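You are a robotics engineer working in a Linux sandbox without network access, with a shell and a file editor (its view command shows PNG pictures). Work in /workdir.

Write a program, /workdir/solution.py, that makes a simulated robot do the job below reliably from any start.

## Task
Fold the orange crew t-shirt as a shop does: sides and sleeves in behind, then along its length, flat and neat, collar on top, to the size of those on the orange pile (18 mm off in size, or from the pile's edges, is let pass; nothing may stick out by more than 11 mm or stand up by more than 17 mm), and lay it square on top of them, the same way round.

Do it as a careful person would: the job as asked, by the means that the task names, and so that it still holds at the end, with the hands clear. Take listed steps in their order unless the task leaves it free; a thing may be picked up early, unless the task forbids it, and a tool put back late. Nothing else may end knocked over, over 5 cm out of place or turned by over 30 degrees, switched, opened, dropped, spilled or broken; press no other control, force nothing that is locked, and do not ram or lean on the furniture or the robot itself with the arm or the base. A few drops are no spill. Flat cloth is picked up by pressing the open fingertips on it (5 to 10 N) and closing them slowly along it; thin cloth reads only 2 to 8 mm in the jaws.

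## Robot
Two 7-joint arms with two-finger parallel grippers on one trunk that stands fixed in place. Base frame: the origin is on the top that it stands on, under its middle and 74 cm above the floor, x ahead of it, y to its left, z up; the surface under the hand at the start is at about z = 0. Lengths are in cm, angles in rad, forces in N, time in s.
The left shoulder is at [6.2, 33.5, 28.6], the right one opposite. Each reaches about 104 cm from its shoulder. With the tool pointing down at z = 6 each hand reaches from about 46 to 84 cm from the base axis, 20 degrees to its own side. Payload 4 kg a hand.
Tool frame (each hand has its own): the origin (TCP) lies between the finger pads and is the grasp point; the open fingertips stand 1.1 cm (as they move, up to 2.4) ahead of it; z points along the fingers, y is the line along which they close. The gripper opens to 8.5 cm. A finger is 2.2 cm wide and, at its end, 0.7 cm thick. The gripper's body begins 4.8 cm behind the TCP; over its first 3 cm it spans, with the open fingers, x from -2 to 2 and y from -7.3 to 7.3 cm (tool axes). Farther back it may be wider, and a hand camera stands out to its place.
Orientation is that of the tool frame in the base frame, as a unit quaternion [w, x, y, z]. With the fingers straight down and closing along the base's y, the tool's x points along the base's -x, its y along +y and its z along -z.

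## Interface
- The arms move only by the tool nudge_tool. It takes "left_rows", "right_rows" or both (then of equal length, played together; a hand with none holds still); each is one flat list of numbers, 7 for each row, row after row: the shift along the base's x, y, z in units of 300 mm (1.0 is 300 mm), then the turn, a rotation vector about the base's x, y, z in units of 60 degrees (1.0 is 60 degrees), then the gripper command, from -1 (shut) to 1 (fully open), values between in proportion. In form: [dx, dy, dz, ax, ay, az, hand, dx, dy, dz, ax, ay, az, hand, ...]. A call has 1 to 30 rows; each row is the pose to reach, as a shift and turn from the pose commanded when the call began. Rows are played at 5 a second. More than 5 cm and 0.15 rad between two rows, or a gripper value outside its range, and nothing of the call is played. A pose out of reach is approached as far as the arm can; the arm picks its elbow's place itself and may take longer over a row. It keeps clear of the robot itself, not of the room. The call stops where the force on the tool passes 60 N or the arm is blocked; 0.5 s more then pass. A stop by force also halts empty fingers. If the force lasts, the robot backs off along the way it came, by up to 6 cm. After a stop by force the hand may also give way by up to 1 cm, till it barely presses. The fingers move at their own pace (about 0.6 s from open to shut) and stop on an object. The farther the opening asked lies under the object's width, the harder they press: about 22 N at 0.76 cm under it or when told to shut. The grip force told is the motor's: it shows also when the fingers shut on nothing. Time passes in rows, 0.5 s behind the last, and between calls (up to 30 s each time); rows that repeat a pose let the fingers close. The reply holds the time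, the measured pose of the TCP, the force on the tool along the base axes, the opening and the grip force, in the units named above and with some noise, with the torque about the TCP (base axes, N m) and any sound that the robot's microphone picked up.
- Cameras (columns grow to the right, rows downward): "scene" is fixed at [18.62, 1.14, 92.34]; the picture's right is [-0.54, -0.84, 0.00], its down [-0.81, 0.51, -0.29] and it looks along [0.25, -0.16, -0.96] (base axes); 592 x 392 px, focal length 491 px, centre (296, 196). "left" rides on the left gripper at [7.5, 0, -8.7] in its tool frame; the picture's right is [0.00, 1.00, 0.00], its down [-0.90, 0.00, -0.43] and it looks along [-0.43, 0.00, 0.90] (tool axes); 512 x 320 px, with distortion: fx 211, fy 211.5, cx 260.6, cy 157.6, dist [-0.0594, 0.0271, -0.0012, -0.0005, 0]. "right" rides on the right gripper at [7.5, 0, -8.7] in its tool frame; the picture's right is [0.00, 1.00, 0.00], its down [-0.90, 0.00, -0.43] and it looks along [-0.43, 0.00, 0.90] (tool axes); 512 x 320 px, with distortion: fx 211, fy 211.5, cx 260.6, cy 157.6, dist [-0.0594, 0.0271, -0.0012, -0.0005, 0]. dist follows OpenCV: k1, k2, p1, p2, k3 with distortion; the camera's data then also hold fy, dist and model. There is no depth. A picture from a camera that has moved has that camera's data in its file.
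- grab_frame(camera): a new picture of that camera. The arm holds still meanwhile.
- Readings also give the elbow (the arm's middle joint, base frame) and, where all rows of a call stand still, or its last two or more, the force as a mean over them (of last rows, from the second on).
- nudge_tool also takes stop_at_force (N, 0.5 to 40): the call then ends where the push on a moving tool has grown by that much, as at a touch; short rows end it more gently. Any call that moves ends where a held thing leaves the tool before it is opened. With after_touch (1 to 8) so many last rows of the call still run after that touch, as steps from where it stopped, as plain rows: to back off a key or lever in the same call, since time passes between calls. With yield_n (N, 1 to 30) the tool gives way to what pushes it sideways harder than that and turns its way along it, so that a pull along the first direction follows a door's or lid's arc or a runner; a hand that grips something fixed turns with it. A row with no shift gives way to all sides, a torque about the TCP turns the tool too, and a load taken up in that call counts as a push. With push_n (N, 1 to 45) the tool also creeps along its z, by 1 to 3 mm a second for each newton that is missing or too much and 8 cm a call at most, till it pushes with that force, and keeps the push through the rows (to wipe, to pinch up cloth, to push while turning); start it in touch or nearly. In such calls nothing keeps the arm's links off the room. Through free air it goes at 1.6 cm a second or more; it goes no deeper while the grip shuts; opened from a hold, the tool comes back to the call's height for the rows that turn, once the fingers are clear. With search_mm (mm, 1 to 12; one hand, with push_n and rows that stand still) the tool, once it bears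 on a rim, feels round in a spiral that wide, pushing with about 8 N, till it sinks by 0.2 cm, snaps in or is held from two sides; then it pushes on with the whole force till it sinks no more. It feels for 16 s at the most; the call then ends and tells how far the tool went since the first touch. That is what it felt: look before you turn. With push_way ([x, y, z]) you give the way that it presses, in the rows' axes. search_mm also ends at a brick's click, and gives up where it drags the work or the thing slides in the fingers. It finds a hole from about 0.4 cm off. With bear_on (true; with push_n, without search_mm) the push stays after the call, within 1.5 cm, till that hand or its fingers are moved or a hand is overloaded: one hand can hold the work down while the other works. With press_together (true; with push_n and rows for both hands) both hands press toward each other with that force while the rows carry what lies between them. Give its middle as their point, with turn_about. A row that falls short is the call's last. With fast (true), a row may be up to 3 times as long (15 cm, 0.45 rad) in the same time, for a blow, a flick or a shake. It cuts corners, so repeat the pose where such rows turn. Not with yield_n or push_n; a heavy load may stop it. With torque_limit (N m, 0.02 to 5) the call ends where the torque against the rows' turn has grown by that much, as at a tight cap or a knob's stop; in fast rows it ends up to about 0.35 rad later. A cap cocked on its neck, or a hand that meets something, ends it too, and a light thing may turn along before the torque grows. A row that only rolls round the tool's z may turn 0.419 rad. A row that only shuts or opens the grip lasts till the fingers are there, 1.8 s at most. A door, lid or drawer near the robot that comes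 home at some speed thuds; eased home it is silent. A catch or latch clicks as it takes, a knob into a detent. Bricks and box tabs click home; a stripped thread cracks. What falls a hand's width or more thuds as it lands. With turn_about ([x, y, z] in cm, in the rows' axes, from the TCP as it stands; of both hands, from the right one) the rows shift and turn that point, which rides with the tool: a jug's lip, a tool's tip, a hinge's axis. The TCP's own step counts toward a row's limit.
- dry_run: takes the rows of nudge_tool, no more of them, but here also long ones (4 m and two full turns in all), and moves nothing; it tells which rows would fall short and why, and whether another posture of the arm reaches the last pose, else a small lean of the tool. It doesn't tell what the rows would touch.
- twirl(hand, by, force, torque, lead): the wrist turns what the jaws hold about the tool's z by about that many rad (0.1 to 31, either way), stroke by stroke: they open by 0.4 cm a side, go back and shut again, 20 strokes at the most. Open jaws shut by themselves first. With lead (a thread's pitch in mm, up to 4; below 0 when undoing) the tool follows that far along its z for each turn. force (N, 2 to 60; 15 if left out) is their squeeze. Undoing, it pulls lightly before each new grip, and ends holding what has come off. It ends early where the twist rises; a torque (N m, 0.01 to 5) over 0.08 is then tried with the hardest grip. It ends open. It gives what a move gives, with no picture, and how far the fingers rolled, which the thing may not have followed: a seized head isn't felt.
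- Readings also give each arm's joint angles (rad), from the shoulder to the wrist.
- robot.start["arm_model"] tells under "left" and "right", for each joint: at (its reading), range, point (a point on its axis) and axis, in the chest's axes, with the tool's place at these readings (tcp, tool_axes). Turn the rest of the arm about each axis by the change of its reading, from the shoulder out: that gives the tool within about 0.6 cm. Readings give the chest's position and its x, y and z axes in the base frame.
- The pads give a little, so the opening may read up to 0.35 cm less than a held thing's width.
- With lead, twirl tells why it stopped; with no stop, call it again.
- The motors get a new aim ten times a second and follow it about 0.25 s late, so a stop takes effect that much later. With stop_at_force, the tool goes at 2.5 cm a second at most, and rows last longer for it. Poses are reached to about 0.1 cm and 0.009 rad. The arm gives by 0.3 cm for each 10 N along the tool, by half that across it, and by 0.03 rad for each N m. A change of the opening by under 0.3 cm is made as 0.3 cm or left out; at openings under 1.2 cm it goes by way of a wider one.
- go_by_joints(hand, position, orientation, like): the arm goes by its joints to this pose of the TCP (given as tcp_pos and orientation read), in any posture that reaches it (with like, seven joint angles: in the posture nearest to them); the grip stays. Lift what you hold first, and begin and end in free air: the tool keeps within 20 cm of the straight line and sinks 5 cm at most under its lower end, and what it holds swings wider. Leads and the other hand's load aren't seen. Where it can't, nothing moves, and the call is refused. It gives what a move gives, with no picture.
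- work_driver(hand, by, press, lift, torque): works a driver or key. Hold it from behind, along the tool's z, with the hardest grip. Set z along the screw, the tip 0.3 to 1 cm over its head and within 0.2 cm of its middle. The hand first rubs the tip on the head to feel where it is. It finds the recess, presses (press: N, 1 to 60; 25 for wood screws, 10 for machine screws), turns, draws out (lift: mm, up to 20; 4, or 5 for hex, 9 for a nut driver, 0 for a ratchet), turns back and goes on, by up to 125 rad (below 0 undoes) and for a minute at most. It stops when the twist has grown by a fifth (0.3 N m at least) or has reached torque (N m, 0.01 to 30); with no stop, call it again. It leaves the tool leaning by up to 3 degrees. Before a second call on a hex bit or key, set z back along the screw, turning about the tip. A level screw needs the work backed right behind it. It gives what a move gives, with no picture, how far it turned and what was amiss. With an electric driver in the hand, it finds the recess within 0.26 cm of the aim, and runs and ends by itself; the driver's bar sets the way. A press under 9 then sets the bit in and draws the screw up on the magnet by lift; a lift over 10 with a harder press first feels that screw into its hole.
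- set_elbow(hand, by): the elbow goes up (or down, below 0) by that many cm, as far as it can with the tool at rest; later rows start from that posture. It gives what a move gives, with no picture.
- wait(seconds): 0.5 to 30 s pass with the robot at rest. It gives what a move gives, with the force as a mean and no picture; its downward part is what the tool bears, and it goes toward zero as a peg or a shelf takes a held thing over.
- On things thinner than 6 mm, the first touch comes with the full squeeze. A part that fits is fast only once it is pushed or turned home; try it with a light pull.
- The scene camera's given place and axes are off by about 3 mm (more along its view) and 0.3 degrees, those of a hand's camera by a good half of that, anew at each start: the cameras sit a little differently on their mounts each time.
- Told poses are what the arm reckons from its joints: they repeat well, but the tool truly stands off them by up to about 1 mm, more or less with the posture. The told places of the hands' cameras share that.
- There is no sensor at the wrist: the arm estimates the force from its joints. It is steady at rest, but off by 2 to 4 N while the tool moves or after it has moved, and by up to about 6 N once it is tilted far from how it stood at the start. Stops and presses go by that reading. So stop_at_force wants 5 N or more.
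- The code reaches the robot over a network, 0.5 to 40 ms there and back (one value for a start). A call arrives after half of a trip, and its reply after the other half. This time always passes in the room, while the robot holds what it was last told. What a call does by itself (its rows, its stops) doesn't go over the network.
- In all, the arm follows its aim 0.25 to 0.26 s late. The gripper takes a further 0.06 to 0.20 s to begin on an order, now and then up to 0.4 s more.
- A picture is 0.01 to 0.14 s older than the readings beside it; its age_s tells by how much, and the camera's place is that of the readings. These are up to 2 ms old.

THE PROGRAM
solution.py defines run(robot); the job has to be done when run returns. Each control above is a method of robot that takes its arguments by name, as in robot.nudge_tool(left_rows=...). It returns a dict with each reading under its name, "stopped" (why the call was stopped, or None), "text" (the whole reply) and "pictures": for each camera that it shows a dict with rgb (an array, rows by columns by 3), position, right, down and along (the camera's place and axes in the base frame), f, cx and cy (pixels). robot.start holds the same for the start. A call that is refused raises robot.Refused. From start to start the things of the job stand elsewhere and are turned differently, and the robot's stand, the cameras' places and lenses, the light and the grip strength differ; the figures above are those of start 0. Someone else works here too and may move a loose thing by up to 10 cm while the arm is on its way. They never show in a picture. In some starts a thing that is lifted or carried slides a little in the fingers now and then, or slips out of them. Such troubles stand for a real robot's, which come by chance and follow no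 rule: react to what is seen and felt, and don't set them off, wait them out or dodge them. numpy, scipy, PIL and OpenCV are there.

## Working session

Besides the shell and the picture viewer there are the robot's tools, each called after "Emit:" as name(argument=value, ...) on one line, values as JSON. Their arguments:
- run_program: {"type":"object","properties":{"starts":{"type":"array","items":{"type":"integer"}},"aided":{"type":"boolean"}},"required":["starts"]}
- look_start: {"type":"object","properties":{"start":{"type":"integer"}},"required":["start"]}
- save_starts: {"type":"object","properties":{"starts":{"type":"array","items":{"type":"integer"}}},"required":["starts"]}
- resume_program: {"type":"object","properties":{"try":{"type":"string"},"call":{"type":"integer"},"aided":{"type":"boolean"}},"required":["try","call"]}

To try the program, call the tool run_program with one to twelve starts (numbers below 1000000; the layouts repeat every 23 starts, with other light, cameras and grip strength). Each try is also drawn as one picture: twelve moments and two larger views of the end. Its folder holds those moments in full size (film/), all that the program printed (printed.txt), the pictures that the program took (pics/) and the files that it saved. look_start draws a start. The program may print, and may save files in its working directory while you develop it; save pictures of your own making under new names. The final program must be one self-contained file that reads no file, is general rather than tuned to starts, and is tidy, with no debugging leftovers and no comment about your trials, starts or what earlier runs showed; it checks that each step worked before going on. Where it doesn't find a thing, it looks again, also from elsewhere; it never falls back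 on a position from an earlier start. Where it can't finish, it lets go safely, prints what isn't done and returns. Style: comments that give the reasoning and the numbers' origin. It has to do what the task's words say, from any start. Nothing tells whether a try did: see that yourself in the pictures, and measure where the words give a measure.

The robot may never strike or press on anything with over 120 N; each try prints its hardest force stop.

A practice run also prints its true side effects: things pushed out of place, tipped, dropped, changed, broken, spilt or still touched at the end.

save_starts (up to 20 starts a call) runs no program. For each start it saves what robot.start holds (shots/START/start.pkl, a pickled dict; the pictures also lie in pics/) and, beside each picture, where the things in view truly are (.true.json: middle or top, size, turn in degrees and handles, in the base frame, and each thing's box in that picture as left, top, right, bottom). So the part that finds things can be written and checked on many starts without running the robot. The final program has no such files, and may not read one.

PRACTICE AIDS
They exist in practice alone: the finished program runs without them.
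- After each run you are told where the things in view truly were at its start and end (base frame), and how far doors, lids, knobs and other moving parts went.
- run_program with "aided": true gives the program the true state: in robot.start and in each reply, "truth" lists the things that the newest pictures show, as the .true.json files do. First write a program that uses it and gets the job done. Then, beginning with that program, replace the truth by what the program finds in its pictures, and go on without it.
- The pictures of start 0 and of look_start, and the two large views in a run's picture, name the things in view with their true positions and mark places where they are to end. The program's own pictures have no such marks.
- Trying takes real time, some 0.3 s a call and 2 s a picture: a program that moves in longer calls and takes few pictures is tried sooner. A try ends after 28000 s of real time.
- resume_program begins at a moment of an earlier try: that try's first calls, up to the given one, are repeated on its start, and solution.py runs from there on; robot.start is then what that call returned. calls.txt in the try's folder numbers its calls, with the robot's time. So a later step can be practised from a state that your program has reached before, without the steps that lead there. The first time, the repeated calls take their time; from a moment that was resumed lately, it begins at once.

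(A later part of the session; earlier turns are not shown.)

```bash
cd /workdir; cat src/h_pile.py
```

```text
    # Onto the pile. Often only one hand reaches it, and from one hand the folded shirt cannot
    # hang without falling open. So it is slid to a berth beside the pile and drawn up from there.

    def see_packet(self, centre, lenience):
        """The folded shirt on the top: its slab, and its print's place in that; None if it is
        not neat or not of the pile's size. Its outline is 1.5 cm high, its print 2.3 cm."""
        bench = self.bench
        for _ in range(2):
            picture = self.picture_of(centre, 42)
            view, higher = (TopView([picture], bench, centre, 30, z, bench.pile.box(1.5)) for z in (1.5, 2.3))
            cloth = Cloth(view, bench)
            marks, match = find_print(higher, norm(higher.grid.xy - cloth.centre) < 18)
            if norm(cloth.centre - centre) < 5 and match > 0.85:
                break
            centre = cloth.centre
        packet = fit_slab(view, Slab(cloth.centre, marks.first, SLAB_SIZE, 2.3))
        # The pull shortens it by 0.5 cm, and pushing its sides in narrows it by 1 cm.
        off, out = np.abs(packet.size - bench.pile.size - (0.3, 0.4)) - (0, 0.4), packet.distance(cloth.rim).max()
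        self.show(cloth, "packet", [packet.corners()])
        self.note("packet", packet.centre, round(bearing(packet.first)), packet.size, round(out, 1), round(match, 2), packet.local(marks.origin), round(wrap(bearing(marks.first) - bearing(packet.first)), 1), round(cloth.area / packet.size.prod(), 2))
        if (match < 0.85 or off.max() > self.leeway() + lenience or out > 1.0 + lenience
                or cloth.area < (0.85 - lenience / 10) * packet.size.prod()):
            return None
        return packet, packet.local(marks.origin)

    def close_pictures(self, slab):
        """Six pictures of a folded shirt from 27 cm over it, with one hand that does not
        turn between them, so that the error of its camera's mount drops out."""
        rig = self.rig

        def ways(i):
            found = []
            for price, [(p, r)], _ in view_ways(rig.arms[HANDS[i]], slab.centre, slab.top + 27):
                across = unit(r[:2, 1])
                shifts = [a * across + b * left_of(across) for a, b in ((-8, -5), (0, -5), (8, -5), (8, 5), (0, 5), (-8, 5))]
                found.append((price, [(p + at(shift), r) for shift in shifts], None))
            return {HANDS[i]: found}

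        i, plan = rig.choose([0.2 * rig.reach(h, slab.centre) for h in HANDS], ways)
        rig.begin(plan)
        pictures = []
        for k in range(len(plan)):
            if k:
                rig.withdraw(plan.leg(k))
            pictures.append(rig.picture(HANDS[i]))
        return pictures

    def leeway(self):
        """Of the 1.8 cm that the task lets pass, a part is kept back for errors of measure."""
        return min(1.4 + 0.1 * self.tucks, 1.8)

    def plan_pull(self, packet):
        """The plan for drawing the packet onto the pile by the middle of its nearer side.
        It follows the hand like a cart with its axle TAIL behind, so that axle is led along
        a smooth curve. The plan's `bend` sums up how much that curve turns."""
        pile = self.bench.pile
        side = np.sign((pile.centre - packet.centre) @ pile.second)
        out, end = side * packet.second, side * pile.second
        hold = Hold(packet.world((-PULL_GRIP, side * packet.size[1] / 2)), out, self.bite, self.bite + 2.5)
        goal = pile.world(packet.local(hold.spots(0)[1])) + 0.4 * end       # the lower half lags
        first, last = hold.spots(0)[1] - TAIL * out, goal - TAIL * end
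        length = norm(last - first)
        a, b = (wrap(bearing(last - first) - bearing(way)) for way in (out, end))
        curve = interpolate.CubicHermiteSpline((0, 1), (first, last), (out * length, end * length))

        # Stops as (share of the curve, cm ahead of it, height). 6.6 cm over the pile the drooping
        # corners just clear its edge; held higher, the packet curls.
        stops = [(0.02, 0, 4)] + [(f, -f, pile.top + 6.6) for f in np.linspace(0.08, 1, 6)] + [(1, 0, pile.top + 1)]

        def ways(i):
            """The edge lies down best from fingers that trail; a wall or the arm's reach may forbid it."""
            found = []
            for trail, aside, flip in itertools.product(PULL_TRAILS, (0, 17, -17, 34, -34), (1, -1)):
                r = tool_down(out * flip, left_of(out) * aside - out * SCOOP)
                p = tips_at(at(hold.spots(0)[0]), r, hold.opening)
                poses = [(p + UP * HOVER, r), (p, r)]
                for f, ahead, z in stops:
                    way = unit(curve(f, 1))
                    r = tool_down(way * flip, left_of(way) * aside - way * np.interp(f, (0, 0.08), (SCOOP, trail)))
                    poses.append((tips_at(at(curve(f) + (TAIL + ahead) * way, z), r, 0.0), r))
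                # Only the outer finger moves as they open; any drag on the upper half would ruck it.
                p = poses[-1][0] + 2.3 * flip * r[:, 1] + 0.3 * r[:, 2]
                poses += [(p, r), (p + at(1.7 * end, 5.6), r), (p + at(0.7 * end, 11), r)]
                found.append(((25 - trail) / 50 + abs(aside) / 100, poses, (0, flip)))
            return {HANDS[i]: found}

        with self.rig.on_pile():
            i, plan = self.rig.choose([0.0, 0.0], ways)
        plan.holds = {HANDS[i]: hold}
        plan.side, plan.bend = side, abs(a) + abs(b) + abs(a + b) + 4 * short(3.5, abs(length - BERTH - 1.5))
        return plan

    def berth(self, size):
        """The best place from which to draw the packet onto the pile, and the bend of that pull."""
        pile = self.bench.pile
        side, turn = (v.ravel() for v in np.meshgrid((1, -1), np.arange(-40, 41, 5)))
        end, axle = bearing(pile.first) + 90 * side, TAIL + self.bite - size[1] / 2
        centre = pile.centre - axle * heading(end) - BERTH * heading(end - turn / 2) + axle * heading(end - turn)
        berths = facing(centre, bearing(pile.first) - turn)
        outline = along_rim(Slab((0, 0), heading(0), size, 0).corners(), 4.0)
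        price = (turn / 20) ** 2 + short(self.slide_room(berths.world(outline)), 2.0) + norm(centre - self.home()) / 20
        for i in np.argsort(price)[:12]:
            try:
                return berths[i], self.plan_pull(Slab(centre[i], berths.first[i], size, 0)).bend
            except Trouble:
                continue
        raise Trouble("no hand reaches the pile")

    def slide_toward(self, packet, berth):
        """Slide the packet to the berth, or to a place on the way. Returns where it is then."""
        bench, pivot = self.bench, np.zeros(2)
        outline = along_rim(packet.local(packet.corners()), 4.0)
        xy = bench.grid.xy[::3, ::3].reshape(-1, 2)
        xy = np.r_[[berth.origin, packet.centre], xy[(bench.room(xy) > 9) & (norm(xy - packet.centre) < 70)]]
        place, share = (v.ravel() for v in np.meshgrid(range(len(xy)), (1, 0.75, 0.5, 0.25, 0)))
        left = (1 - share) * wrap(bearing(berth.first) - bearing(packet.first))
        goals = facing(xy[place], bearing(berth.first) - left)
        prices = (self.slide_price(goals, berth, pivot, outline) + norm(goals.origin - berth.origin) / 25 + np.abs(left) / 45
                  + short(self.slide_room(goals.world(outline)), min(self.slide_room(berth.world(outline)), 2.0)))
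        stays = (norm(goals.origin - packet.centre) < 6) & (np.abs(wrap(bearing(goals.first) - bearing(packet.first))) < 15)
        prices[1:] += 0.5 + 3 * stays[1:]
        plan = self.plan_slide(packet, pivot[None], outline, goals, prices)
        self.slide(plan)
        return plan.frame.origin

    def pull(self, plan):
        rig, (hand,) = self.rig, plan.holds
        self.pinch(plan, leeway=1.5)
        if rig.opening(hand) < 0.42:        # both halves read 0.55 cm or more, the upper one alone 0.3
            self.bite = min(self.bite + 0.6, 5.8)
            raise Trouble("only the upper half was pinched")
        rig.move(*(plan.leg(k) | {"step": 3.0} for k in range(2, len(plan) - 3)))
        self.check_grip(plan.holds)
        rig.withdraw({hand: (*plan.leg(-3)[hand], 5.0), "rows": 4}, plan.leg(-2), {hand: (*plan.leg(-1)[hand], OPEN)})

    def stroke(self, strokes, opening=3.0):
        """Strokes over the shirt on the pile, each from, to (in the pile's frame) and height."""
        rig, pile = self.rig, self.bench.pile
        stops = [stop for a, b, z in strokes for stop in ((a, 5.5), (a, z), (b, z), (b, 5.5))]

        def ways(i):
            arm, found = rig.arms[HANDS[i]], []
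            for closing in heading(bearing(arm.outward(pile.centre)) + np.array([90, -90, 50, -50, 130, -130])):
                poses = []
                for uv, z in [(stops[0][0], 11), *stops, (stops[-1][0], 11)]:
                    xy = pile.world(uv)
                    r = tool_down(closing, arm.easy_lean(at(xy, pile.top + 6), way=left_of(closing), limit=44))
                    poses.append((tips_at(at(xy, pile.top + z), r, opening), r))
                found.append((np.mean([1 + r[2, 2] for _, r in poses]) * 3, poses, None))
            return {HANDS[i]: found}

        with rig.on_pile():
            i, plan = rig.choose([rig.reach(h, pile.centre) for h in HANDS], ways)
        rig.begin(plan)
        legs = [{HANDS[i]: (*plan.leg(k)[HANDS[i]], opening), "rows": 2 if k % 4 in (2, 3) else 1} for k in range(1, len(plan))]
        for k in range(0, len(legs) - 1, 4):
            if rig.play(*legs[k:k + 4]):
                rig.withdraw(legs[k + 3])
        rig.withdraw(legs[-1], {HANDS[i]: (None, None, OPEN), "rows": 3})

    def push_in(self, out, pushes):
        """Push in the cloth that hangs over one side of the pile. `out` points off that side and
        the pushes are (place, overhang), in the pile's frame. The fingers come up under the
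        overhang, then go in just over the pile's top; the cloth springs back by about 1.5 cm."""
        rig, pile = self.rig, self.bench.pile
        way, opening = pile.way(out), 5.0
        stops = [(pile.world(uv + out * d), z) for uv, over in pushes for d, z in (
            (4.5, 7), (4.5, -1.8), (1.7, -1.5), (1.5, 0.2), (-min(0.4 * over, 1.2), 0.25), (2.5, 1.0), (2.5, 7))]

        def ways(i):
            arm, found = rig.arms[HANDS[i]], []
            for flip, aside in itertools.product((1, -1), (0, 20, -20)):
                tools = [tool_down(left_of(way) * flip, arm.easy_lean(at(xy, pile.top + 2), left_of(way) * aside - 8 * way, way, 30))
                         for xy, _ in stops]
                found.append((abs(aside) / 20, [(tips_at(at(xy, pile.top + z), r, opening), r) for (xy, z), r in zip(stops, tools)], None))
            return {HANDS[i]: found}

        with rig.on_pile():
            i, plan = rig.choose([rig.reach(h, pile.centre) for h in HANDS], ways)
        rig.begin(plan)
        rig.withdraw(*({HANDS[i]: (*plan.leg(k)[HANDS[i]], opening), "rows": 2} for k in range(len(plan))),
                     {HANDS[i]: (None, None, OPEN), "rows": 3})

    def overhangs(self, pictures):
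        """For each side of the pile (collar, right, fold, left): the way out, and three places
        on it, each with how far the shirt's outline stands out there."""
        pile, found = self.bench.pile, []
        view = TopView(pictures, self.bench, pile.centre, 22, pile.top + 0.7)
        rim = pile.local(view.grid.outline(view.grid.piece(view.grid.morph(view.cloth, cv2.MORPH_OPEN, 0.5), pile.centre)))
        self.show_top(view, "onpile", [pile.corners()])
        for out in np.array([(-1, 0), (0, -1), (1, 0), (0, 1)], float):
            half, third = abs(out @ pile.size) / 2, abs(left_of(out) @ pile.size) / 3
            parts = np.clip(np.round(rim @ left_of(out) / third), -1, 1)
            found.append((out, [(out * half + left_of(out) * k * (third - 0.3), ((rim @ out - half) * (parts == k)).max())
                                for k in (-1, 0, 1)]))
        return found

    def neaten(self):
        """Pat the humps of the shirt on the pile and push in what hangs over, until it lies well
        or gets no better. Returns its height map, how far it stands out over each of the
        pile's sides, and by how much its highest place stands up."""
        pile = self.bench.pile
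        slab, limit = Slab(pile.centre, pile.first, pile.size, pile.top + THICK), pile.size / 2 - 1
        for rounds_left in range(5, -1, -1):
            relief = Relief(self.close_pictures(slab), self.bench, slab)
            humps, sides = relief.humps(slab.top + 0.9), self.overhangs(relief.pictures)
            over = np.array([max(far for _, far in places) for _, places in sides])
            stands_up = humps[0][1] + 0.3 - slab.top if humps else 0.0      # the map rounds off a peak
            self.note("humps", round(stands_up, 2), [(uv.round().tolist(), round(float(z), 1)) for uv, z in humps[:6]], self.rig.robot.truth.get("shirt", {}).get("top_z"), "over", [[round(float(far), 1) for _, far in places] for _, places in sides])
            # Pushing raises a ridge, so the last two rounds are kept for patting.
            push = over.max() > 0.9 and rounds_left > 2
            if not rounds_left or over.max() > 5 or (stands_up < 1.45 and not push):
                return relief, over, stands_up
            if humps:
                self.stroke([(np.clip(uv, -limit, limit),) * 2 + (0.2,) for uv, _ in humps[:6]])
            for (out, places), most in zip(sides, over):
                if push and most > 0.9:
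                    attempt(self.push_in, out, [place for place in places if place[1] > 0.7])

    def lies_well(self, packet, print_place):
        """Whether the shirt lies flat and square on the pile. Where it stands out over the pile
        its outline shows that; where it falls short, its height at the sides and its print at
        the ends. The pull has drawn the fold's end 0.7 cm nearer to the print."""
        pile = self.bench.pile
        relief, over, stands_up = self.neaten()
        view = TopView(relief.pictures, self.bench, pile.centre, 22, pile.top + 2.0)
        marks, match = find_print(view, pile.distance(view.grid.xy) < 3)
        shift, turn = pile.local(marks.origin)[0] - print_place[0], wrap(bearing(marks.first) - bearing(pile.first))
        right, left = relief.sides(pile.top + 1.0)
        reaches = np.array([packet.size[0] / 2 - shift, right, packet.size[0] / 2 + shift - 0.7, left])
        off = np.where(over > 0.4, over, np.minimum(reaches - np.tile(pile.size / 2, 2), over))
        self.note("onpile", off, "over", over, "print", pile.local(marks.origin), round(shift, 1), round(turn, 1), round(match, 2), round(stands_up, 2))
        return (match > 0.8 and abs(turn) < 10 and max(stands_up, *np.abs(off)) < self.leeway() + 0.1
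                and abs(off[1] + off[3]) < self.leeway() + 0.2)

    def show_top(self, *what):
        pass

    def lift_off(self):
        """Take the shirt off the pile again. Returns where to look for it."""
        pile = self.bench.pile
        with self.rig.on_pile():
            plan = self.plan_lay([ridge_hold(pile.world((-5, 0)), pile.top)], self.lane)
        return self.do_lay(plan)

    def pile_is_bare(self):
        """Whether the print on top of the pile is that of its own top shirt, going by its height."""
        pile = self.bench.pile
        above = self.picture_of(pile.centre, 42)
        aside = self.picture_of(pile.centre, 42, offset=-16 * self.rig.arms[above.camera].outward(pile.centre))
        height, agreement = print_height([above, aside], pile)
        return agreement > 0.8 and height < pile.top + 0.3

    def stack(self, centre):
        """Bring the folded shirt onto the pile. Returns False if it is not fit for that."""
        checked = False
        for slides in range(10):
            found = self.see_packet(centre, 0.4 * (slides > 0))
            if found is None:
                break
            packet = found[0]
            if not checked and norm(packet.centre - self.bench.pile.centre) < BERTH + 8:
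                checked = self.measure_pile(self.bench.pile.centre)
            berth, bend = self.berth(packet.size)
            plan = attempt(self.plan_pull, packet)
            self.note("berth", berth.origin, round(bearing(berth.first)), round(bend), plan and round(plan.bend))
            if plan and plan.bend < bend + 14:
                self.note("pull", plan.cost, plan)
                self.pull(plan)
                self.placed = found
                # The corner that led has lagged by about 2 cm: brush it out lightly (pressed,
                # the cloth is 0.7 cm thick).
                self.stroke([((7, 6.2 * plan.side), (8.3, 7.6 * plan.side), 0.8)])
                return True
            centre = self.slide_toward(packet, berth)
            self.look = centre, None
        return False

    # The whole

    def step(self):
        """Look at the shirt and take it a step on. Returns whether the job is done."""
        if self.placed is not None:
            if self.failures < 4 and self.lies_well(*self.placed):
                return True
            if self.last_chance:
                raise Lost("the shirt lies on the pile, but not neatly enough")
            self.placed = None
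            self.look, self.name = self.lift_off(), "lane"
        cloth = self.see_shirt(*self.look, name=self.name)
        if cloth is None:
            if self.pile_is_bare():
                raise Lost("the shirt is nowhere on the top")
            self.look, self.name = self.lift_off(), "lane"
            return False
        self.look, stuck = (cloth.centre, None), self.failures >= 3
        if cloth.shirt and max(cloth.extent) < 30 and not stuck:
            self.last = None
            if self.stack(cloth.centre):
                return False
            cloth = self.see_shirt(*self.look, name="badpacket") or cloth
        strip = not stuck and self.as_strip(cloth)
        look = strip and self.fold_length(*strip)
        self.look = look or self.do_lay(self.next_lay(cloth, stuck))
        self.name = {None: "strip" if self.slides else "tucked", self.lane: "lane", self.diagonal: "diag", self.side: "side", self.fold: "strip", self.reopen: "reopen"}[self.last]
        return False

    def do(self, steps=100):
        began = time.time()
        self.look, self.name = (self.survey(), None), "heap"
        self.plan_lays()
        for step in itertools.count():
            spent = max(step / steps, (time.time() - began) / PATIENCE)
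            self.last_chance = spent > 0.9
            if spent >= 1 and self.placed is None:
                raise Lost("the shirt would not come out neat enough")
            try:
                if self.step():
                    return
                self.failures = 0
            except Trouble as why:
                self.note("Trouble", why)
                self.failures += 1
                self.make_safe()
                self.name = "unknown"
                if self.failures > 1:       # it may be the way to the viewpoints that fails
                    self.look = self.look[0] + 4 * heading(137 * self.failures), heading(50 * self.failures)
```

```bash
cd /workdir; cat src/g_job.py
```

```text
# ------------------------------------------------------------------- the job

SWINGS = (0, 35, -35)           # a corner can be pinched from several sides

# Where the hands hold for the lay by the shirt's side, in the shirt's frame.
SIDE_HANDS = np.array([SLEEVE_TOP - (2.6, 1.1), HEM + (2, -2)])

# What must show beside the pile afterwards: the shoulder, the collar, the print, the hem.
LANDMARKS = np.array([SEAM, NECK, NECK * MIRROR, (28, -6), HEM, (0, 8)])

# Where they hold a shirt whose sides are folded in, to let its far side fall open again.
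EDGE_HANDS = np.array([(43.0, HALF_WIDTH - 2), (2.0, HALF_WIDTH - 2)])

# The side folds. The first is along the line that the hands hold; its bend takes up
# cloth, so that line lies a little farther out than the edge that it makes.
FOLD = HALF_WIDTH + 0.4
SHOULDER = np.array([np.interp(FOLD, (NECK[1], SEAM[1]), (NECK[0], SEAM[0])), FOLD])
FOLD_HANDS = np.array([(SHOULDER[0] - 2.2, HALF_WIDTH - 1.4), (1.8, HALF_WIDTH - 1.4)])
TURN_BACK = 20.3                # the fingertips' height at the turn that makes the second
FOLD_SLANT = 0.018              # without it the hem's end comes out 0.8 cm wider than the collar's

# The last fold: where the hands hold, and the prices of its leads (see tuck_stops).
TUCK_GRIP = 6.7
LEADS = {18: 0.0, 7: 0.6, 1: 1.3}

# The pull onto the pile. Leaned by SCOOP degrees, the outer finger reaches the top while the
# inner one presses on the cloth, and so gets under both halves. It grips PULL_GRIP from the
# middle toward the collar, whose corner would else roll under.
SCOOP, PULL_GRIP = 11, 0.5
PULL_TRAILS = (25, 12, 0, -12, -24)
THICK = 2.05                    # a shirt of the pile
PATIENCE = 13000                # seconds
TAIL, BERTH = 18.0, 28.0        # see plan_pull; the berth leaves room for a finger by the pile


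def side_folds(begin):
    """The stops (as in Lay) that fold both sides in. Held by the first fold's line, the
    shirt hangs with that side dropped behind it. Its far side is drawn onto the top,
    front down; then the hands turn back and lay the body over it, front up."""
    z, b = TURN_BACK + fingertip(0.0), TURN_BACK - 1
    return [(begin, 42, 0), (b - 10, z + 1.6, 0), (b, z, 0), (b - 4, z - 1.4, 0), (0.4 * b, 0.55 * z, 10), (0.0, 3.6, 20)]


def tuck_travel(lead):
    """How far the hands go in the last fold. As they rise the hem is drawn to 11.5 cm ahead
    of them; they must go 23 cm beyond where it stays, or it is left rolled under."""
    return min(lead, 11) + 11.5 + 23


def tuck_stops(lead):
    """The hands' way in the last fold, as (toward the hem, height, trail). Lifted by its middle
    line just until the hem comes free, and carried on in an arc about the hem, the shirt lies
    down with the hem's half under the collar's. Lifted higher, the sleeves would swing out. They
    stay in best where the hands go some way, the lead, as they rise; but that takes room."""
    end = tuck_travel(lead)
    return [(0, 6, 0), (lead / 2, 15, 0), (lead, 22, 0), (end - 18, 21, 0), (end - 8, 15, 0), (end - 2, 7, 5),
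            (end, 4.2, 15), (end + 4, 5.7, 15), (end + 4, 14, 0)]


def fold_holds():
    """Holds on the first fold's line, at the shoulder and the hem, in the shirt's frame."""
    return [Hold(point, out, 1.8, 4.0, (0, 1), (0, 20, -20))
            for point, out in ((SHOULDER - (0.4, 0), (1, 0)), ((0.0, FOLD), (-1, 0)))]


def ridge_hold(point, support=0.0):
    """A hold anywhere within the cloth."""
    return Hold(point, (1, 0), 0.0, 7.0, (1, 0), (0, 45, 90, 135), support=support)


def mirrored(frames):
    return Frame(frames.origin, frames.first, -frames.second)


class Job(Hands):
    """The steps from the heap to the pile."""

    def __init__(self, robot):
        super().__init__(robot)
        self.last = None                        # the kind of the last lay, if it went well,
        self.ended_in = self.left_at = None     # its frame, and where it left the held points
        self.tries = []                         # the lays since work was last begun anew
        self.repeated = False                   # whether the last lay had the holds of the one before
        self.misses = []                        # holds with which a lay failed
        self.slides = self.tucks = 0
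        self.failures = 0                       # steps in a row that went wrong
        self.last_chance = False                # whether there is no time left to begin anew
        self.placed = None                      # the packet and its print's place, once it is on the pile
        self.bite = 4.3                         # of the pinch that draws the packet onto the pile

    # The bench and the pile

    def survey(self):
        """Map the bench and find the pile. Returns where the shirt seems to be."""
        rig, bench = self.rig, self.bench
        spheres = {h: rig.spheres(h)[0] for h in HANDS}
        pictures = [Picture(data, camera, spheres) for camera, data in rig.robot.start["pictures"].items()]
        bench.find_edge(pictures)
        bench.learn(pictures)
        rig.raise_elbows()
        # The middle of the strip that both hands work on, then to its left and right.
        middle, whole = np.array([40.0, 0.0]), (np.array([35.0, 15.0]), np.array([75.0, 105.0]))
        middle -= bench.normal * short(bench.depth(middle), 22)
        for shift in (15, 45, -20, 30, 0, 60, -40):
            try:
                place = middle + bench.along * min(shift, rig.walls[1][1] - middle @ bench.along - 25)
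                pictures += self.pictures_of(place, bench.along, 58, 20)
                bench.find_edge(pictures[-2:])
                if self.measure_pile(find_slab(TopView(pictures, bench, *whole, 3.0, cell=0.5))[0].centre):
                    cloth = attempt(Cloth, TopView(pictures, bench, *whole, 1.5, bench.pile.box(1.5), 0.5), bench)
                    return cloth.centre if cloth else middle
            except Trouble:
                self.make_safe()
        raise Lost("the pile was not found")

    def measure_pile(self, near):
        """Look at the pile from close above; at first also from aside, for its height."""
        bench = self.bench
        top = 4.0 if bench.pile is None else bench.pile.top
        for _ in range(2):
            above = self.picture_of(near, 42)
            slab, likeness = find_slab(TopView([above], bench, near, 32, top - 1), near, 15)
            if likeness > 0.7 and norm(slab.centre - near) < 6:
                break
            near = slab.centre
        if likeness < 0.7:
            return False
        if bench.pile is None:
            aside = self.picture_of(slab.centre, 42, offset=-16 * self.rig.arms[above.camera].outward(slab.centre))
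            height, agreement = print_height([above, aside], slab)
            if agreement > 0.8:
                top = THICK * max(round((height + 0.6) / THICK), 1)
        # The print lies in a hollow 0.6 cm deep, a little off the middle; a folded shirt is
        # widest 1.7 cm under its top. The print tells the pile from cloth that touches it.
        view = TopView([above], bench, slab.centre, 22, top - 0.6)
        marks = find_print(view, slab.distance(view.grid.xy) < 0)[0]
        view = TopView([above], bench, slab.centre, 22, top - 1.7)
        slab = fit_slab(view, Slab(marks.world((0.2, 0.7)), marks.first, SLAB_SIZE, top), 1.0)
        self.rig.block = bench.pile = Slab(slab.centre, slab.along, slab.size + (0.6, 0), top)     # its ends are rounded
        self.note("pile", slab.centre, bearing(slab.along), slab.size, top, likeness)
        return True

    def see_shirt(self, centre, long_way=None, height=58.0, name=""):
        """Find the whole shirt, looking first at `centre`; None if it is nowhere on the top."""
        bench = self.bench
        long_way = bench.along if long_way is None else long_way
        pictures, cloth = [], None
        elsewhere = iter((35, -35, 70, -70))
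        while len(pictures) < 12:
            pictures += self.pictures_of(centre, long_way, height)
            under = TopView(pictures[-2:], bench, bench.pile.centre, 16, bench.pile.top - 1.7, cell=0.5)
            u, v = np.moveaxis(bench.pile.local(under.grid.xy), -1, 0)
            plain = (bench.pile.distance(under.grid.xy) < -2.5) & ((u < -3) | (np.abs(v) > 7))
            if (plain & under.known & ~under.cloth).sum() * under.grid.cell ** 2 > 15:
                self.measure_pile(bench.pile.centre)        # bare top shows there: it was moved
            try:
                cloth = Cloth(TopView(pictures, bench, centre, 55, 0.5, bench.pile.box(1.5)), bench)
            except Trouble:
                centre = centre + bench.along * next(elsewhere, 0)
                continue
            if (cloth.unseen < 4 and norm(cloth.centre - centre) < 20) or len(pictures) >= 6:
                break
            if len(pictures) >= 4:
                pictures.append(self.rig.picture("scene"))
            centre, long_way = cloth.centre, turned(long_way, 0 if len(pictures) < 4 else 60)
        if cloth:
            self.show(cloth, name)
        return cloth

    def show(self, *what):
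        pass

    # Where to work

    def tuck_room(self, strips, lead):
        """A price for the room that the last fold takes. The collar may hang a little over
        the top's edge before it, and the fold itself afterwards."""
        bench, beyond = self.bench, tuck_travel(lead) + 3 - LENGTH / 2
        uv = along_rim(STRIP - (STRIP[:, :1] == 0) * [beyond, 0], 4.0)
        xy = strips.world(uv)
        depth = bench.depth(xy) + np.interp(uv[:, 0], (-beyond, 10 - beyond, 35, LENGTH), (2, 0, 0, 5))
        return (LEADS[lead] + (short(np.minimum(bench.clear(xy), bench.pile.distance(xy)).min(-1), 3.0) / 2.5) ** 2
                + (short(depth.min(-1), 4.0) / 4) ** 2 + short(bench.fence(xy).min(-1), 0.0) / 10)

    def find_stations(self):
        """Try the last fold on the model at many places; keep those where it can be done."""
        rig, middle = self.rig, np.array([LENGTH / 2, 0.0])
        xy = self.bench.grid.xy[::2, ::2].reshape(-1, 2)
        xy = xy[(np.maximum(*(rig.reach(h, xy) for h in HANDS)) < 3) & (self.bench.room(xy) > HALF_WIDTH)]
        place, turn = (v.ravel() for v in np.meshgrid(range(len(xy)), Lay.TURNS))
        strips = facing(xy[place] - middle[0] * heading(turn), turn)
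        efforts = []
        for hands, lead in itertools.product((HANDS, HANDS[::-1]), LEADS):
            efforts.append(self.tuck_room(strips, lead))
            for ahead, z, way in ((0, 2, strips.second), (lead, 22, None), (tuck_travel(lead) + 2, 4, None)):
                places = {h: strips.world(middle + (-ahead, v)) for h, v in zip(hands, (TUCK_GRIP, -TUCK_GRIP))}
                # So close together, the hands have room only well ahead of the columns.
                efforts[-1] += rig.tangle(places) / 4 + sum(
                    rig.reach(h, spot, way, z) + (short(spot[:, 0], 30.0) / 10) ** 2 for h, spot in places.items()) / 2
        order, traits, found = np.min(efforts, 0), np.c_[xy[place] / 8, strips.first * 3.5], {}
        for _ in range(120):
            i = order.argmin()
            order += 0.5 * (norm(traits - traits[i]) < 1)
            order[i] = np.inf
            if plan := self.plan_tuck(strips[i]):
                found[i] = plan.cost
        if not found:
            raise Trouble("there is no room for the last fold")
        self.stations = strips[list(found)]
        self.station_prices = list(found.values()) + norm(self.stations.world((-6, 0)) - self.bench.pile.centre) / 120
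        self.note("stations", len(found), np.sort(self.station_prices)[::8])

    def station_price(self, strips):
        """The price of the last fold for shirts in these frames, with a slide before it."""
        middle = np.array([LENGTH / 2, 0.0])
        shift = norm(strips.world(middle)[:, None] - self.stations.world(middle))
        turn = np.abs(wrap(bearing(strips.first)[:, None] - bearing(self.stations.first)))
        slide = np.minimum(shift / 8 + turn / 30, 0.5) + shift / 60 + turn_price(1.5 * turn)
        return (self.station_prices / 2 + slide).min(1)

    def plan_lays(self):
        """Price the kinds of lay, the last first: each must leave the shirt where
        the hands can go on with it."""
        rig, bench, home = self.rig, self.bench, self.home()
        self.find_stations()

        def lying(xy):
            return bench.cramp(xy) + (norm(xy.mean(-2) - home) / 45) ** 2

        def folded(frames, _):
            strips = shirt_in(frames, *FOLD_HANDS)
            rim = strips.world(along_rim(STRIP, 8.0))
            return lying(rim) / 2 + (short(bench.room(rim).min(1), 3.5) / 3) ** 2 + self.station_price(strips)

        def opened(frames, shirt, far):
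            return (lying(frames.world(spread_over(np.array([(22, -1), (27, far), (-21, far), (-21, -1)]))))
                    + self.pinch_price(shirt, *fold_holds()) + self.fold.onward(mirrored(shirt)) / 2
                    + (short(bench.room(shirt.world([SLEEVE_TOP, HEM])).min(1), 3.5) / 2) ** 2
                    + (short(bench.pile.distance(shirt.world(LANDMARKS)).min(1), 6.0) / 5) ** 2)

        def near_side(frames, stops):
            return opened(frames, shirt_in(frames, *SIDE_HANDS), stops[1][0])

        def far_side(frames, _):
            return opened(frames, mirrored(shirt_in(frames, *EDGE_HANDS)), 28)

        def halved(frames, stops):
            half, far = DIAGONAL / 2 - 1, min(33, stops[0][0] - 2)
            pairs = [(Hold((0, far - 2), (0, 1), swings=SWINGS), Hold((side * half, 1), (side, 0), swings=SWINGS)) for side in (1, -1)]
            return (lying(frames.world(spread_over(np.array([(half, 0), (14, far), (-14, far), (-half, 0)]))))
                    + sum(np.minimum(self.pinch_price(frames, *pair), 5.0) for pair in pairs) / 2)

        def long(frames, stops):
            far = min(55, stops[0][0] - 2)
            ends = (Hold((0, far), (0, 1), swings=SWINGS), Hold((0, -1), (0, -1), swings=SWINGS))
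            onward = [self.diagonal.onward(Frame(frames.origin, frames.second * a, frames.first * b)) for a in (1, -1) for b in (1, -1)]
            return (lying(frames.world(spread_over(np.array([(0, 0), (9, 15), (9, far - 10), (0, far), (-9, far - 10), (-9, 15)]))))
                    + self.pinch_price(frames, *ends) + np.min(onward, 0))

        def draws(path, hang, *options):
            return [(path(hang, draw), price) for draw, price in options]

        def span(hands):
            return norm(hands[0] - hands[1])

        self.fold = Lay(rig, bench, span(FOLD_HANDS), ((side_folds(-6), 0), (side_folds(-1), 0.3)), folded, FOLD_SLANT)
        self.reopen = Lay(rig, bench, span(EDGE_HANDS), draws(drawn_out, 35, (36, 0), (32, 0.4), (29, 1.0)), far_side)
        self.side = Lay(rig, bench, span(SIDE_HANDS), draws(doubled_under, 43, (33, 0), (28, 0.2), (25, 0.8)), near_side)
        self.diagonal = Lay(rig, bench, DIAGONAL - 5, draws(drawn_out, 34, (40, 0), (34, 0.3), (29, 0.8), (24, 1.6)), halved)
        self.lane = Lay(rig, bench, 0, draws(drawn_out, 57, (64, 0), (57, 0.4), (50, 1.2)), long)

    # Spreading the shirt and folding its sides

    def count(self, kind):
        return sum(plan.kind is kind for plan in self.tries)

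    def edge_hold(self, cloth, k, bite=3.0):
        return Hold(cloth.rim[k], cloth.out[k], bite, bite + 2, swings=SWINGS)

    def corner(self, cloth, merit):
        """The rim's point with the most merit, sharp corners preferred. A little chance
        keeps a pinch that has failed from being tried again just so."""
        merit = merit - 12 * cloth.share - 3 * short(self.bench.room(cloth.rim + cloth.out * 2), 1.5) - 30 * ~cloth.true_edge
        merit -= short(1.5, np.minimum(*(self.rig.reach(h, cloth.rim) for h in HANDS))) * 5
        return (merit - sum(8.0 * (norm(cloth.rim - miss) < 4) for miss in self.misses[-3:])).argmax()

    def flat_sides(self, cloth):
        """For each side of the shirt that lies flat enough for the side folds: the holds,
        the handedness that has it for the +v side, and how far it is off the flat outline."""
        found = []
        for shirt in (cloth.shirt, mirrored(cloth.shirt)) if cloth.shirt else ():
            fits = [cloth.fit_shoulder(shirt), cloth.fit_corner(shirt)]
            holds = [hold.placed(frame) for hold, (frame, _) in zip(fold_holds(), fits)]
            gap, span = max(gap for _, gap in fits), norm(holds[0].point - holds[1].point)
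            self.note("ready", round(fits[0][1], 2), round(fits[1][1], 2), round(span, 1), shirt.local(fits[1][0].world(HEM)))
            if gap < 0.7 and span > 40:
                found.append((holds, shirt.handedness(), gap))
        return found

    def plan_fold(self, holds, handedness, gap):
        """The lay that folds both sides in and leaves the print on top."""
        plan = self.plan_lay(holds, self.fold, np.where(self.fold.frames.handedness() == handedness, np.inf, 0.0))
        plan.cost += 2 * gap
        return plan

    def plan_open(self, cloth, ends, kind):
        """Hung by two points of one side, the shirt falls open. The face that is up now
        stays up where the cloth ends on the same side of the holds."""
        holds = [self.edge_hold(cloth, k) for k in ends]
        same = kind.frames.handedness() == np.sign(left_of(holds[0].point - holds[1].point) @ (cloth.centre - holds[1].point))
        # A first lay by the side is often followed by a second, which can turn the shirt over.
        return self.plan_lay(holds, kind, np.where(same == (cloth.print_area > 8), 0.0, 20.0 if self.count(self.side) else 4.0))

    def plan_reopen(self, cloth):
        """The lay that opens side folds which have come out badly, or None."""
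        strip, length, sides = cloth.strip()
        if not (44 < length < 52 and 16 < np.median(sides[:, 1] - sides[:, 0]) < 26 and cloth.print_area > 20):
            return None
        ends = [[cloth.nearest(strip.world((u, side * HALF_WIDTH))) for u in (SHOULDER[0], 0)] for side in (1, -1)]
        return cheapest(attempt(self.plan_open, cloth, pair, self.reopen) for pair in ends)

    def same_holds(self, points):
        """Whether two points are those by which the last lay had the shirt's side."""
        return self.last is self.side and (norm(np.array(points)[:, None] - self.left_at).min(1) < 6).all()

    def side_choices(self, cloth, misplaced):
        """Pairs of the rim's points that may be the ends of a side, the likeliest first. After
        a lay by both hands the shirt is nearly flat, so a poorer likeness will do."""
        flat = self.last not in (None, self.lane) or cloth.area > 950
        choices = [choice for choice in cloth.flanks() if choice[0] < (3.2 if flat else 2.2)]
        if flat:
            choices += [(3.2 + unlike, ends) for unlike, ends in cloth.corner_pairs()]
        # The same holds give the same lay; that is of use only to move the shirt or turn it over.
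        if self.last is self.side and (misplaced or (cloth.print_area < 8 and not self.repeated)):
            return sorted(choices + [(3.0, tuple(cloth.nearest(xy) for xy in self.left_at))])
        return sorted(choice for choice in choices if not self.same_holds(cloth.rim[list(choice[1])]))

    def plan_side(self, cloth, misplaced):
        """The best lay by the shirt's side, or None."""
        best = None
        for unlike, ends in self.side_choices(cloth, misplaced)[:4]:
            self.note("choice", round(unlike, 1), cloth.rim[list(ends)])
            if best and best.cost < 3 * unlike + 2:
                break
            if plan := attempt(self.plan_open, cloth, ends, self.side):
                plan.cost += 3 * unlike
                best = cheapest([best, plan])
        return best

    def plan_folding(self, cloth):
        """The plan that takes a shirt which lies more or less open farthest on, or None."""
        flat = self.flat_sides(cloth)
        plan = cheapest(attempt(self.plan_fold, *side) for side in flat)
        if flat and not plan and self.last:     # it lies well, but out of the arms' reach
            self.last.blame(self.ended_in)
        if not plan and self.last in (self.fold, None) and self.count(self.reopen) < 3:
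            plan = self.plan_reopen(cloth)
        if not plan and self.count(self.side) < 4:
            plan = self.plan_side(cloth, bool(flat))
        return plan

    def next_lay(self, cloth, stuck):
        """The next lay. A shirt that several lays have not put right is tangled, and is begun
        anew; so is one with which the work is stuck."""
        plan = None if stuck else self.plan_folding(cloth)
        # Hung by one point, the shirt's lowest point is a corner; laid out long, that is its
        # far end. Hung by that one, the far end is the opposite corner, 53 to 58 cm away.
        far = self.corner(cloth, norm(cloth.rim - self.left_at[0]) if self.last is self.lane else 0.3 * norm(cloth.rim - cloth.centre))
        near = self.corner(cloth, norm(cloth.rim - cloth.rim[far]))
        self.note("length", norm(cloth.rim[far] - cloth.rim[near]))
        enough = 51.5 - short(2, self.count(self.lane))
        if not plan and self.last is self.lane and norm(cloth.rim[far] - cloth.rim[near]) > enough:
            plan = attempt(self.plan_lay, [self.edge_hold(cloth, k) for k in (far, near)], self.diagonal)
        # Where that goes round in a circle, a hold half way between those two breaks it.
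        if self.last is self.lane and self.count(self.lane) % 5 == 4:
            far = self.corner(cloth, norm(cloth.rim[:, None] - cloth.rim[[far, near]]).min(1))
        for k in (far, near, *cloth.corners):
            plan = plan or attempt(self.plan_lay, [self.edge_hold(cloth, k, 3.0 if self.last is self.lane else 4.0)], self.lane)
        middle = cloth.view.grid.xy.reshape(-1, 2)[np.minimum(cloth.depth, self.bench.room(cloth.view.grid.xy) - 4).argmax()]
        return plan or self.plan_lay([ridge_hold(middle)], self.lane)

    def do_lay(self, plan):
        """Returns where to look for the shirt afterwards: its middle and its long way."""
        kind, frame = plan.kind, plan.frame
        points = [hold.point for hold in plan.holds.values()]
        self.repeated = kind is self.side and self.same_holds(points)
        self.misses += points
        try:
            self.pinch(plan)
            self.last = None
            self.lay(plan)
        except Trouble:
            # One failed pinch leaves the shirt nearly as the last lay left it.
            self.last = self.last if len(self.misses) <= 2 else None
            raise
        self.misses = []
        # The corners lie down 2 cm outside the places where the hands let go.
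        self.last, self.left_at = kind, frame.world(np.c_[kind.offsets * 1.1, -2 + 0 * kind.offsets])
        self.ended_in, self.slides = frame, 0
        if kind is self.lane and self.count(kind) < len(self.tries):
            # The same lays would end the same way again.
            for tried in self.tries:
                tried.kind.blame(tried.frame, 0.3)
            self.tries = []
        self.tries.append(plan)
        if kind is self.lane:
            return frame.world((0, 27)), frame.second
        return frame.world((0, 10 if kind is self.fold else 15)), frame.first

    # Folding along the length

    def plan_tuck(self, strip, length=LENGTH):
        """The plan for the last fold, or None. The hands lean apart to pass each other."""
        middle, best = length / 2 + 0.8, None       # so that the collar ends on the hem, not beyond it
        holds = [Hold((middle, side * TUCK_GRIP), (1, 0), 0.0, 7.0, (1, 0), splays=[(0, -lean * side) for lean in (-8, 4, 16, 26)])
                 for side in (1, -1)]
        for lead in sorted(LEADS, key=lambda lead: self.tuck_room(strip, lead)):
            room = self.tuck_room(strip, lead)
            if room + 0.5 > (best.cost if best else 9.0):
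                break
            paths = [[(at(strip.world(hold.point - (ahead, 0)), z), 0, strip.first * trail) for ahead, z, trail in tuck_stops(lead)]
                     for hold in holds]
            plan = attempt(self.plan_carry, [hold.placed(strip) for hold in holds], paths)
            if plan:
                plan.cost += room + sum((1 + poses[k][1][2, 2]) for poses in plan.poses.values() for k in (4, 8))
                plan.frame, plan.kind = Frame(strip.world((middle - tuck_travel(lead) + 7, 0)), -strip.first, -strip.second), lead
                best = cheapest([best, plan])
        return best

    def as_strip(self, cloth):
        """The frame and length of a shirt whose sides are folded in well, else None.
        A flap that is too narrow, as where the print is off the middle, would fall open."""
        if cloth.shirt is None:
            return None
        strip, length, sides = cloth.strip()
        widths, off = sides[:, 1] - sides[:, 0], strip.local(cloth.shirt.world([(LENGTH - 7, 0), (LENGTH / 2, 0)]))[:, 1]
        self.note("strip", round(length, 1), widths[::5], off, sides.mean(1)[::10])
        wanted = self.bench.pile.size[1] - 2.2      # the last fold spreads it by that much
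        allowed = (1.1 + 0.2 * self.count(self.reopen), 2.0)
        if (abs(length - LENGTH) < 2.2 and (np.abs(off) < allowed).all() and abs(np.median(widths) - wanted) < 1.5
                and widths.max() < wanted + 2.4 and widths[:38].min() > wanted - 2.2):
            return strip, length
        return None

    def fold_length(self, strip, length):
        """Fold along the length, or first slide the shirt to where that can be done. Returns
        where to look next, or None if neither is possible."""
        tuck, slide = self.plan_tuck(strip, length), None
        self.note("stay", tuck and tuck.cost, self.station_prices.min())
        if self.slides < 4 and (not tuck or tuck.cost > self.station_prices.min() + 0.7 + self.slides / 2):
            if self.slides:         # it has been slid here, so this place is worse than it seemed
                self.station_prices += (norm(self.stations.world(STRIP) - strip.world(STRIP)).max(1) < 8) * 0.7
            slide = attempt(self.plan_slide, strip, np.array([(37, 0), (11, 0)]), along_rim(STRIP, 8.0), self.stations, self.station_prices)
        plan = cheapest([tuck, slide])
        if plan is None:
            return None
        self.last = None
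        if plan is slide:
            self.slides += 1
            self.slide(plan)
            return plan.frame.world((LENGTH / 2, 0)), plan.frame.first
        self.note("tuck", list(plan.holds), strip.origin, round(bearing(strip.first)), plan.kind, plan.cost, plan)
        self.slides, self.tucks = 0, self.tucks + 1
        self.pinch(plan)
        self.rig.move(*(plan.leg(k) for k in range(2, len(plan) - 2)))
        self.check_grip(plan.holds)
        self.let_go([plan.leg(-2), plan.leg(-1)])
        return plan.frame.origin, plan.frame.first
```

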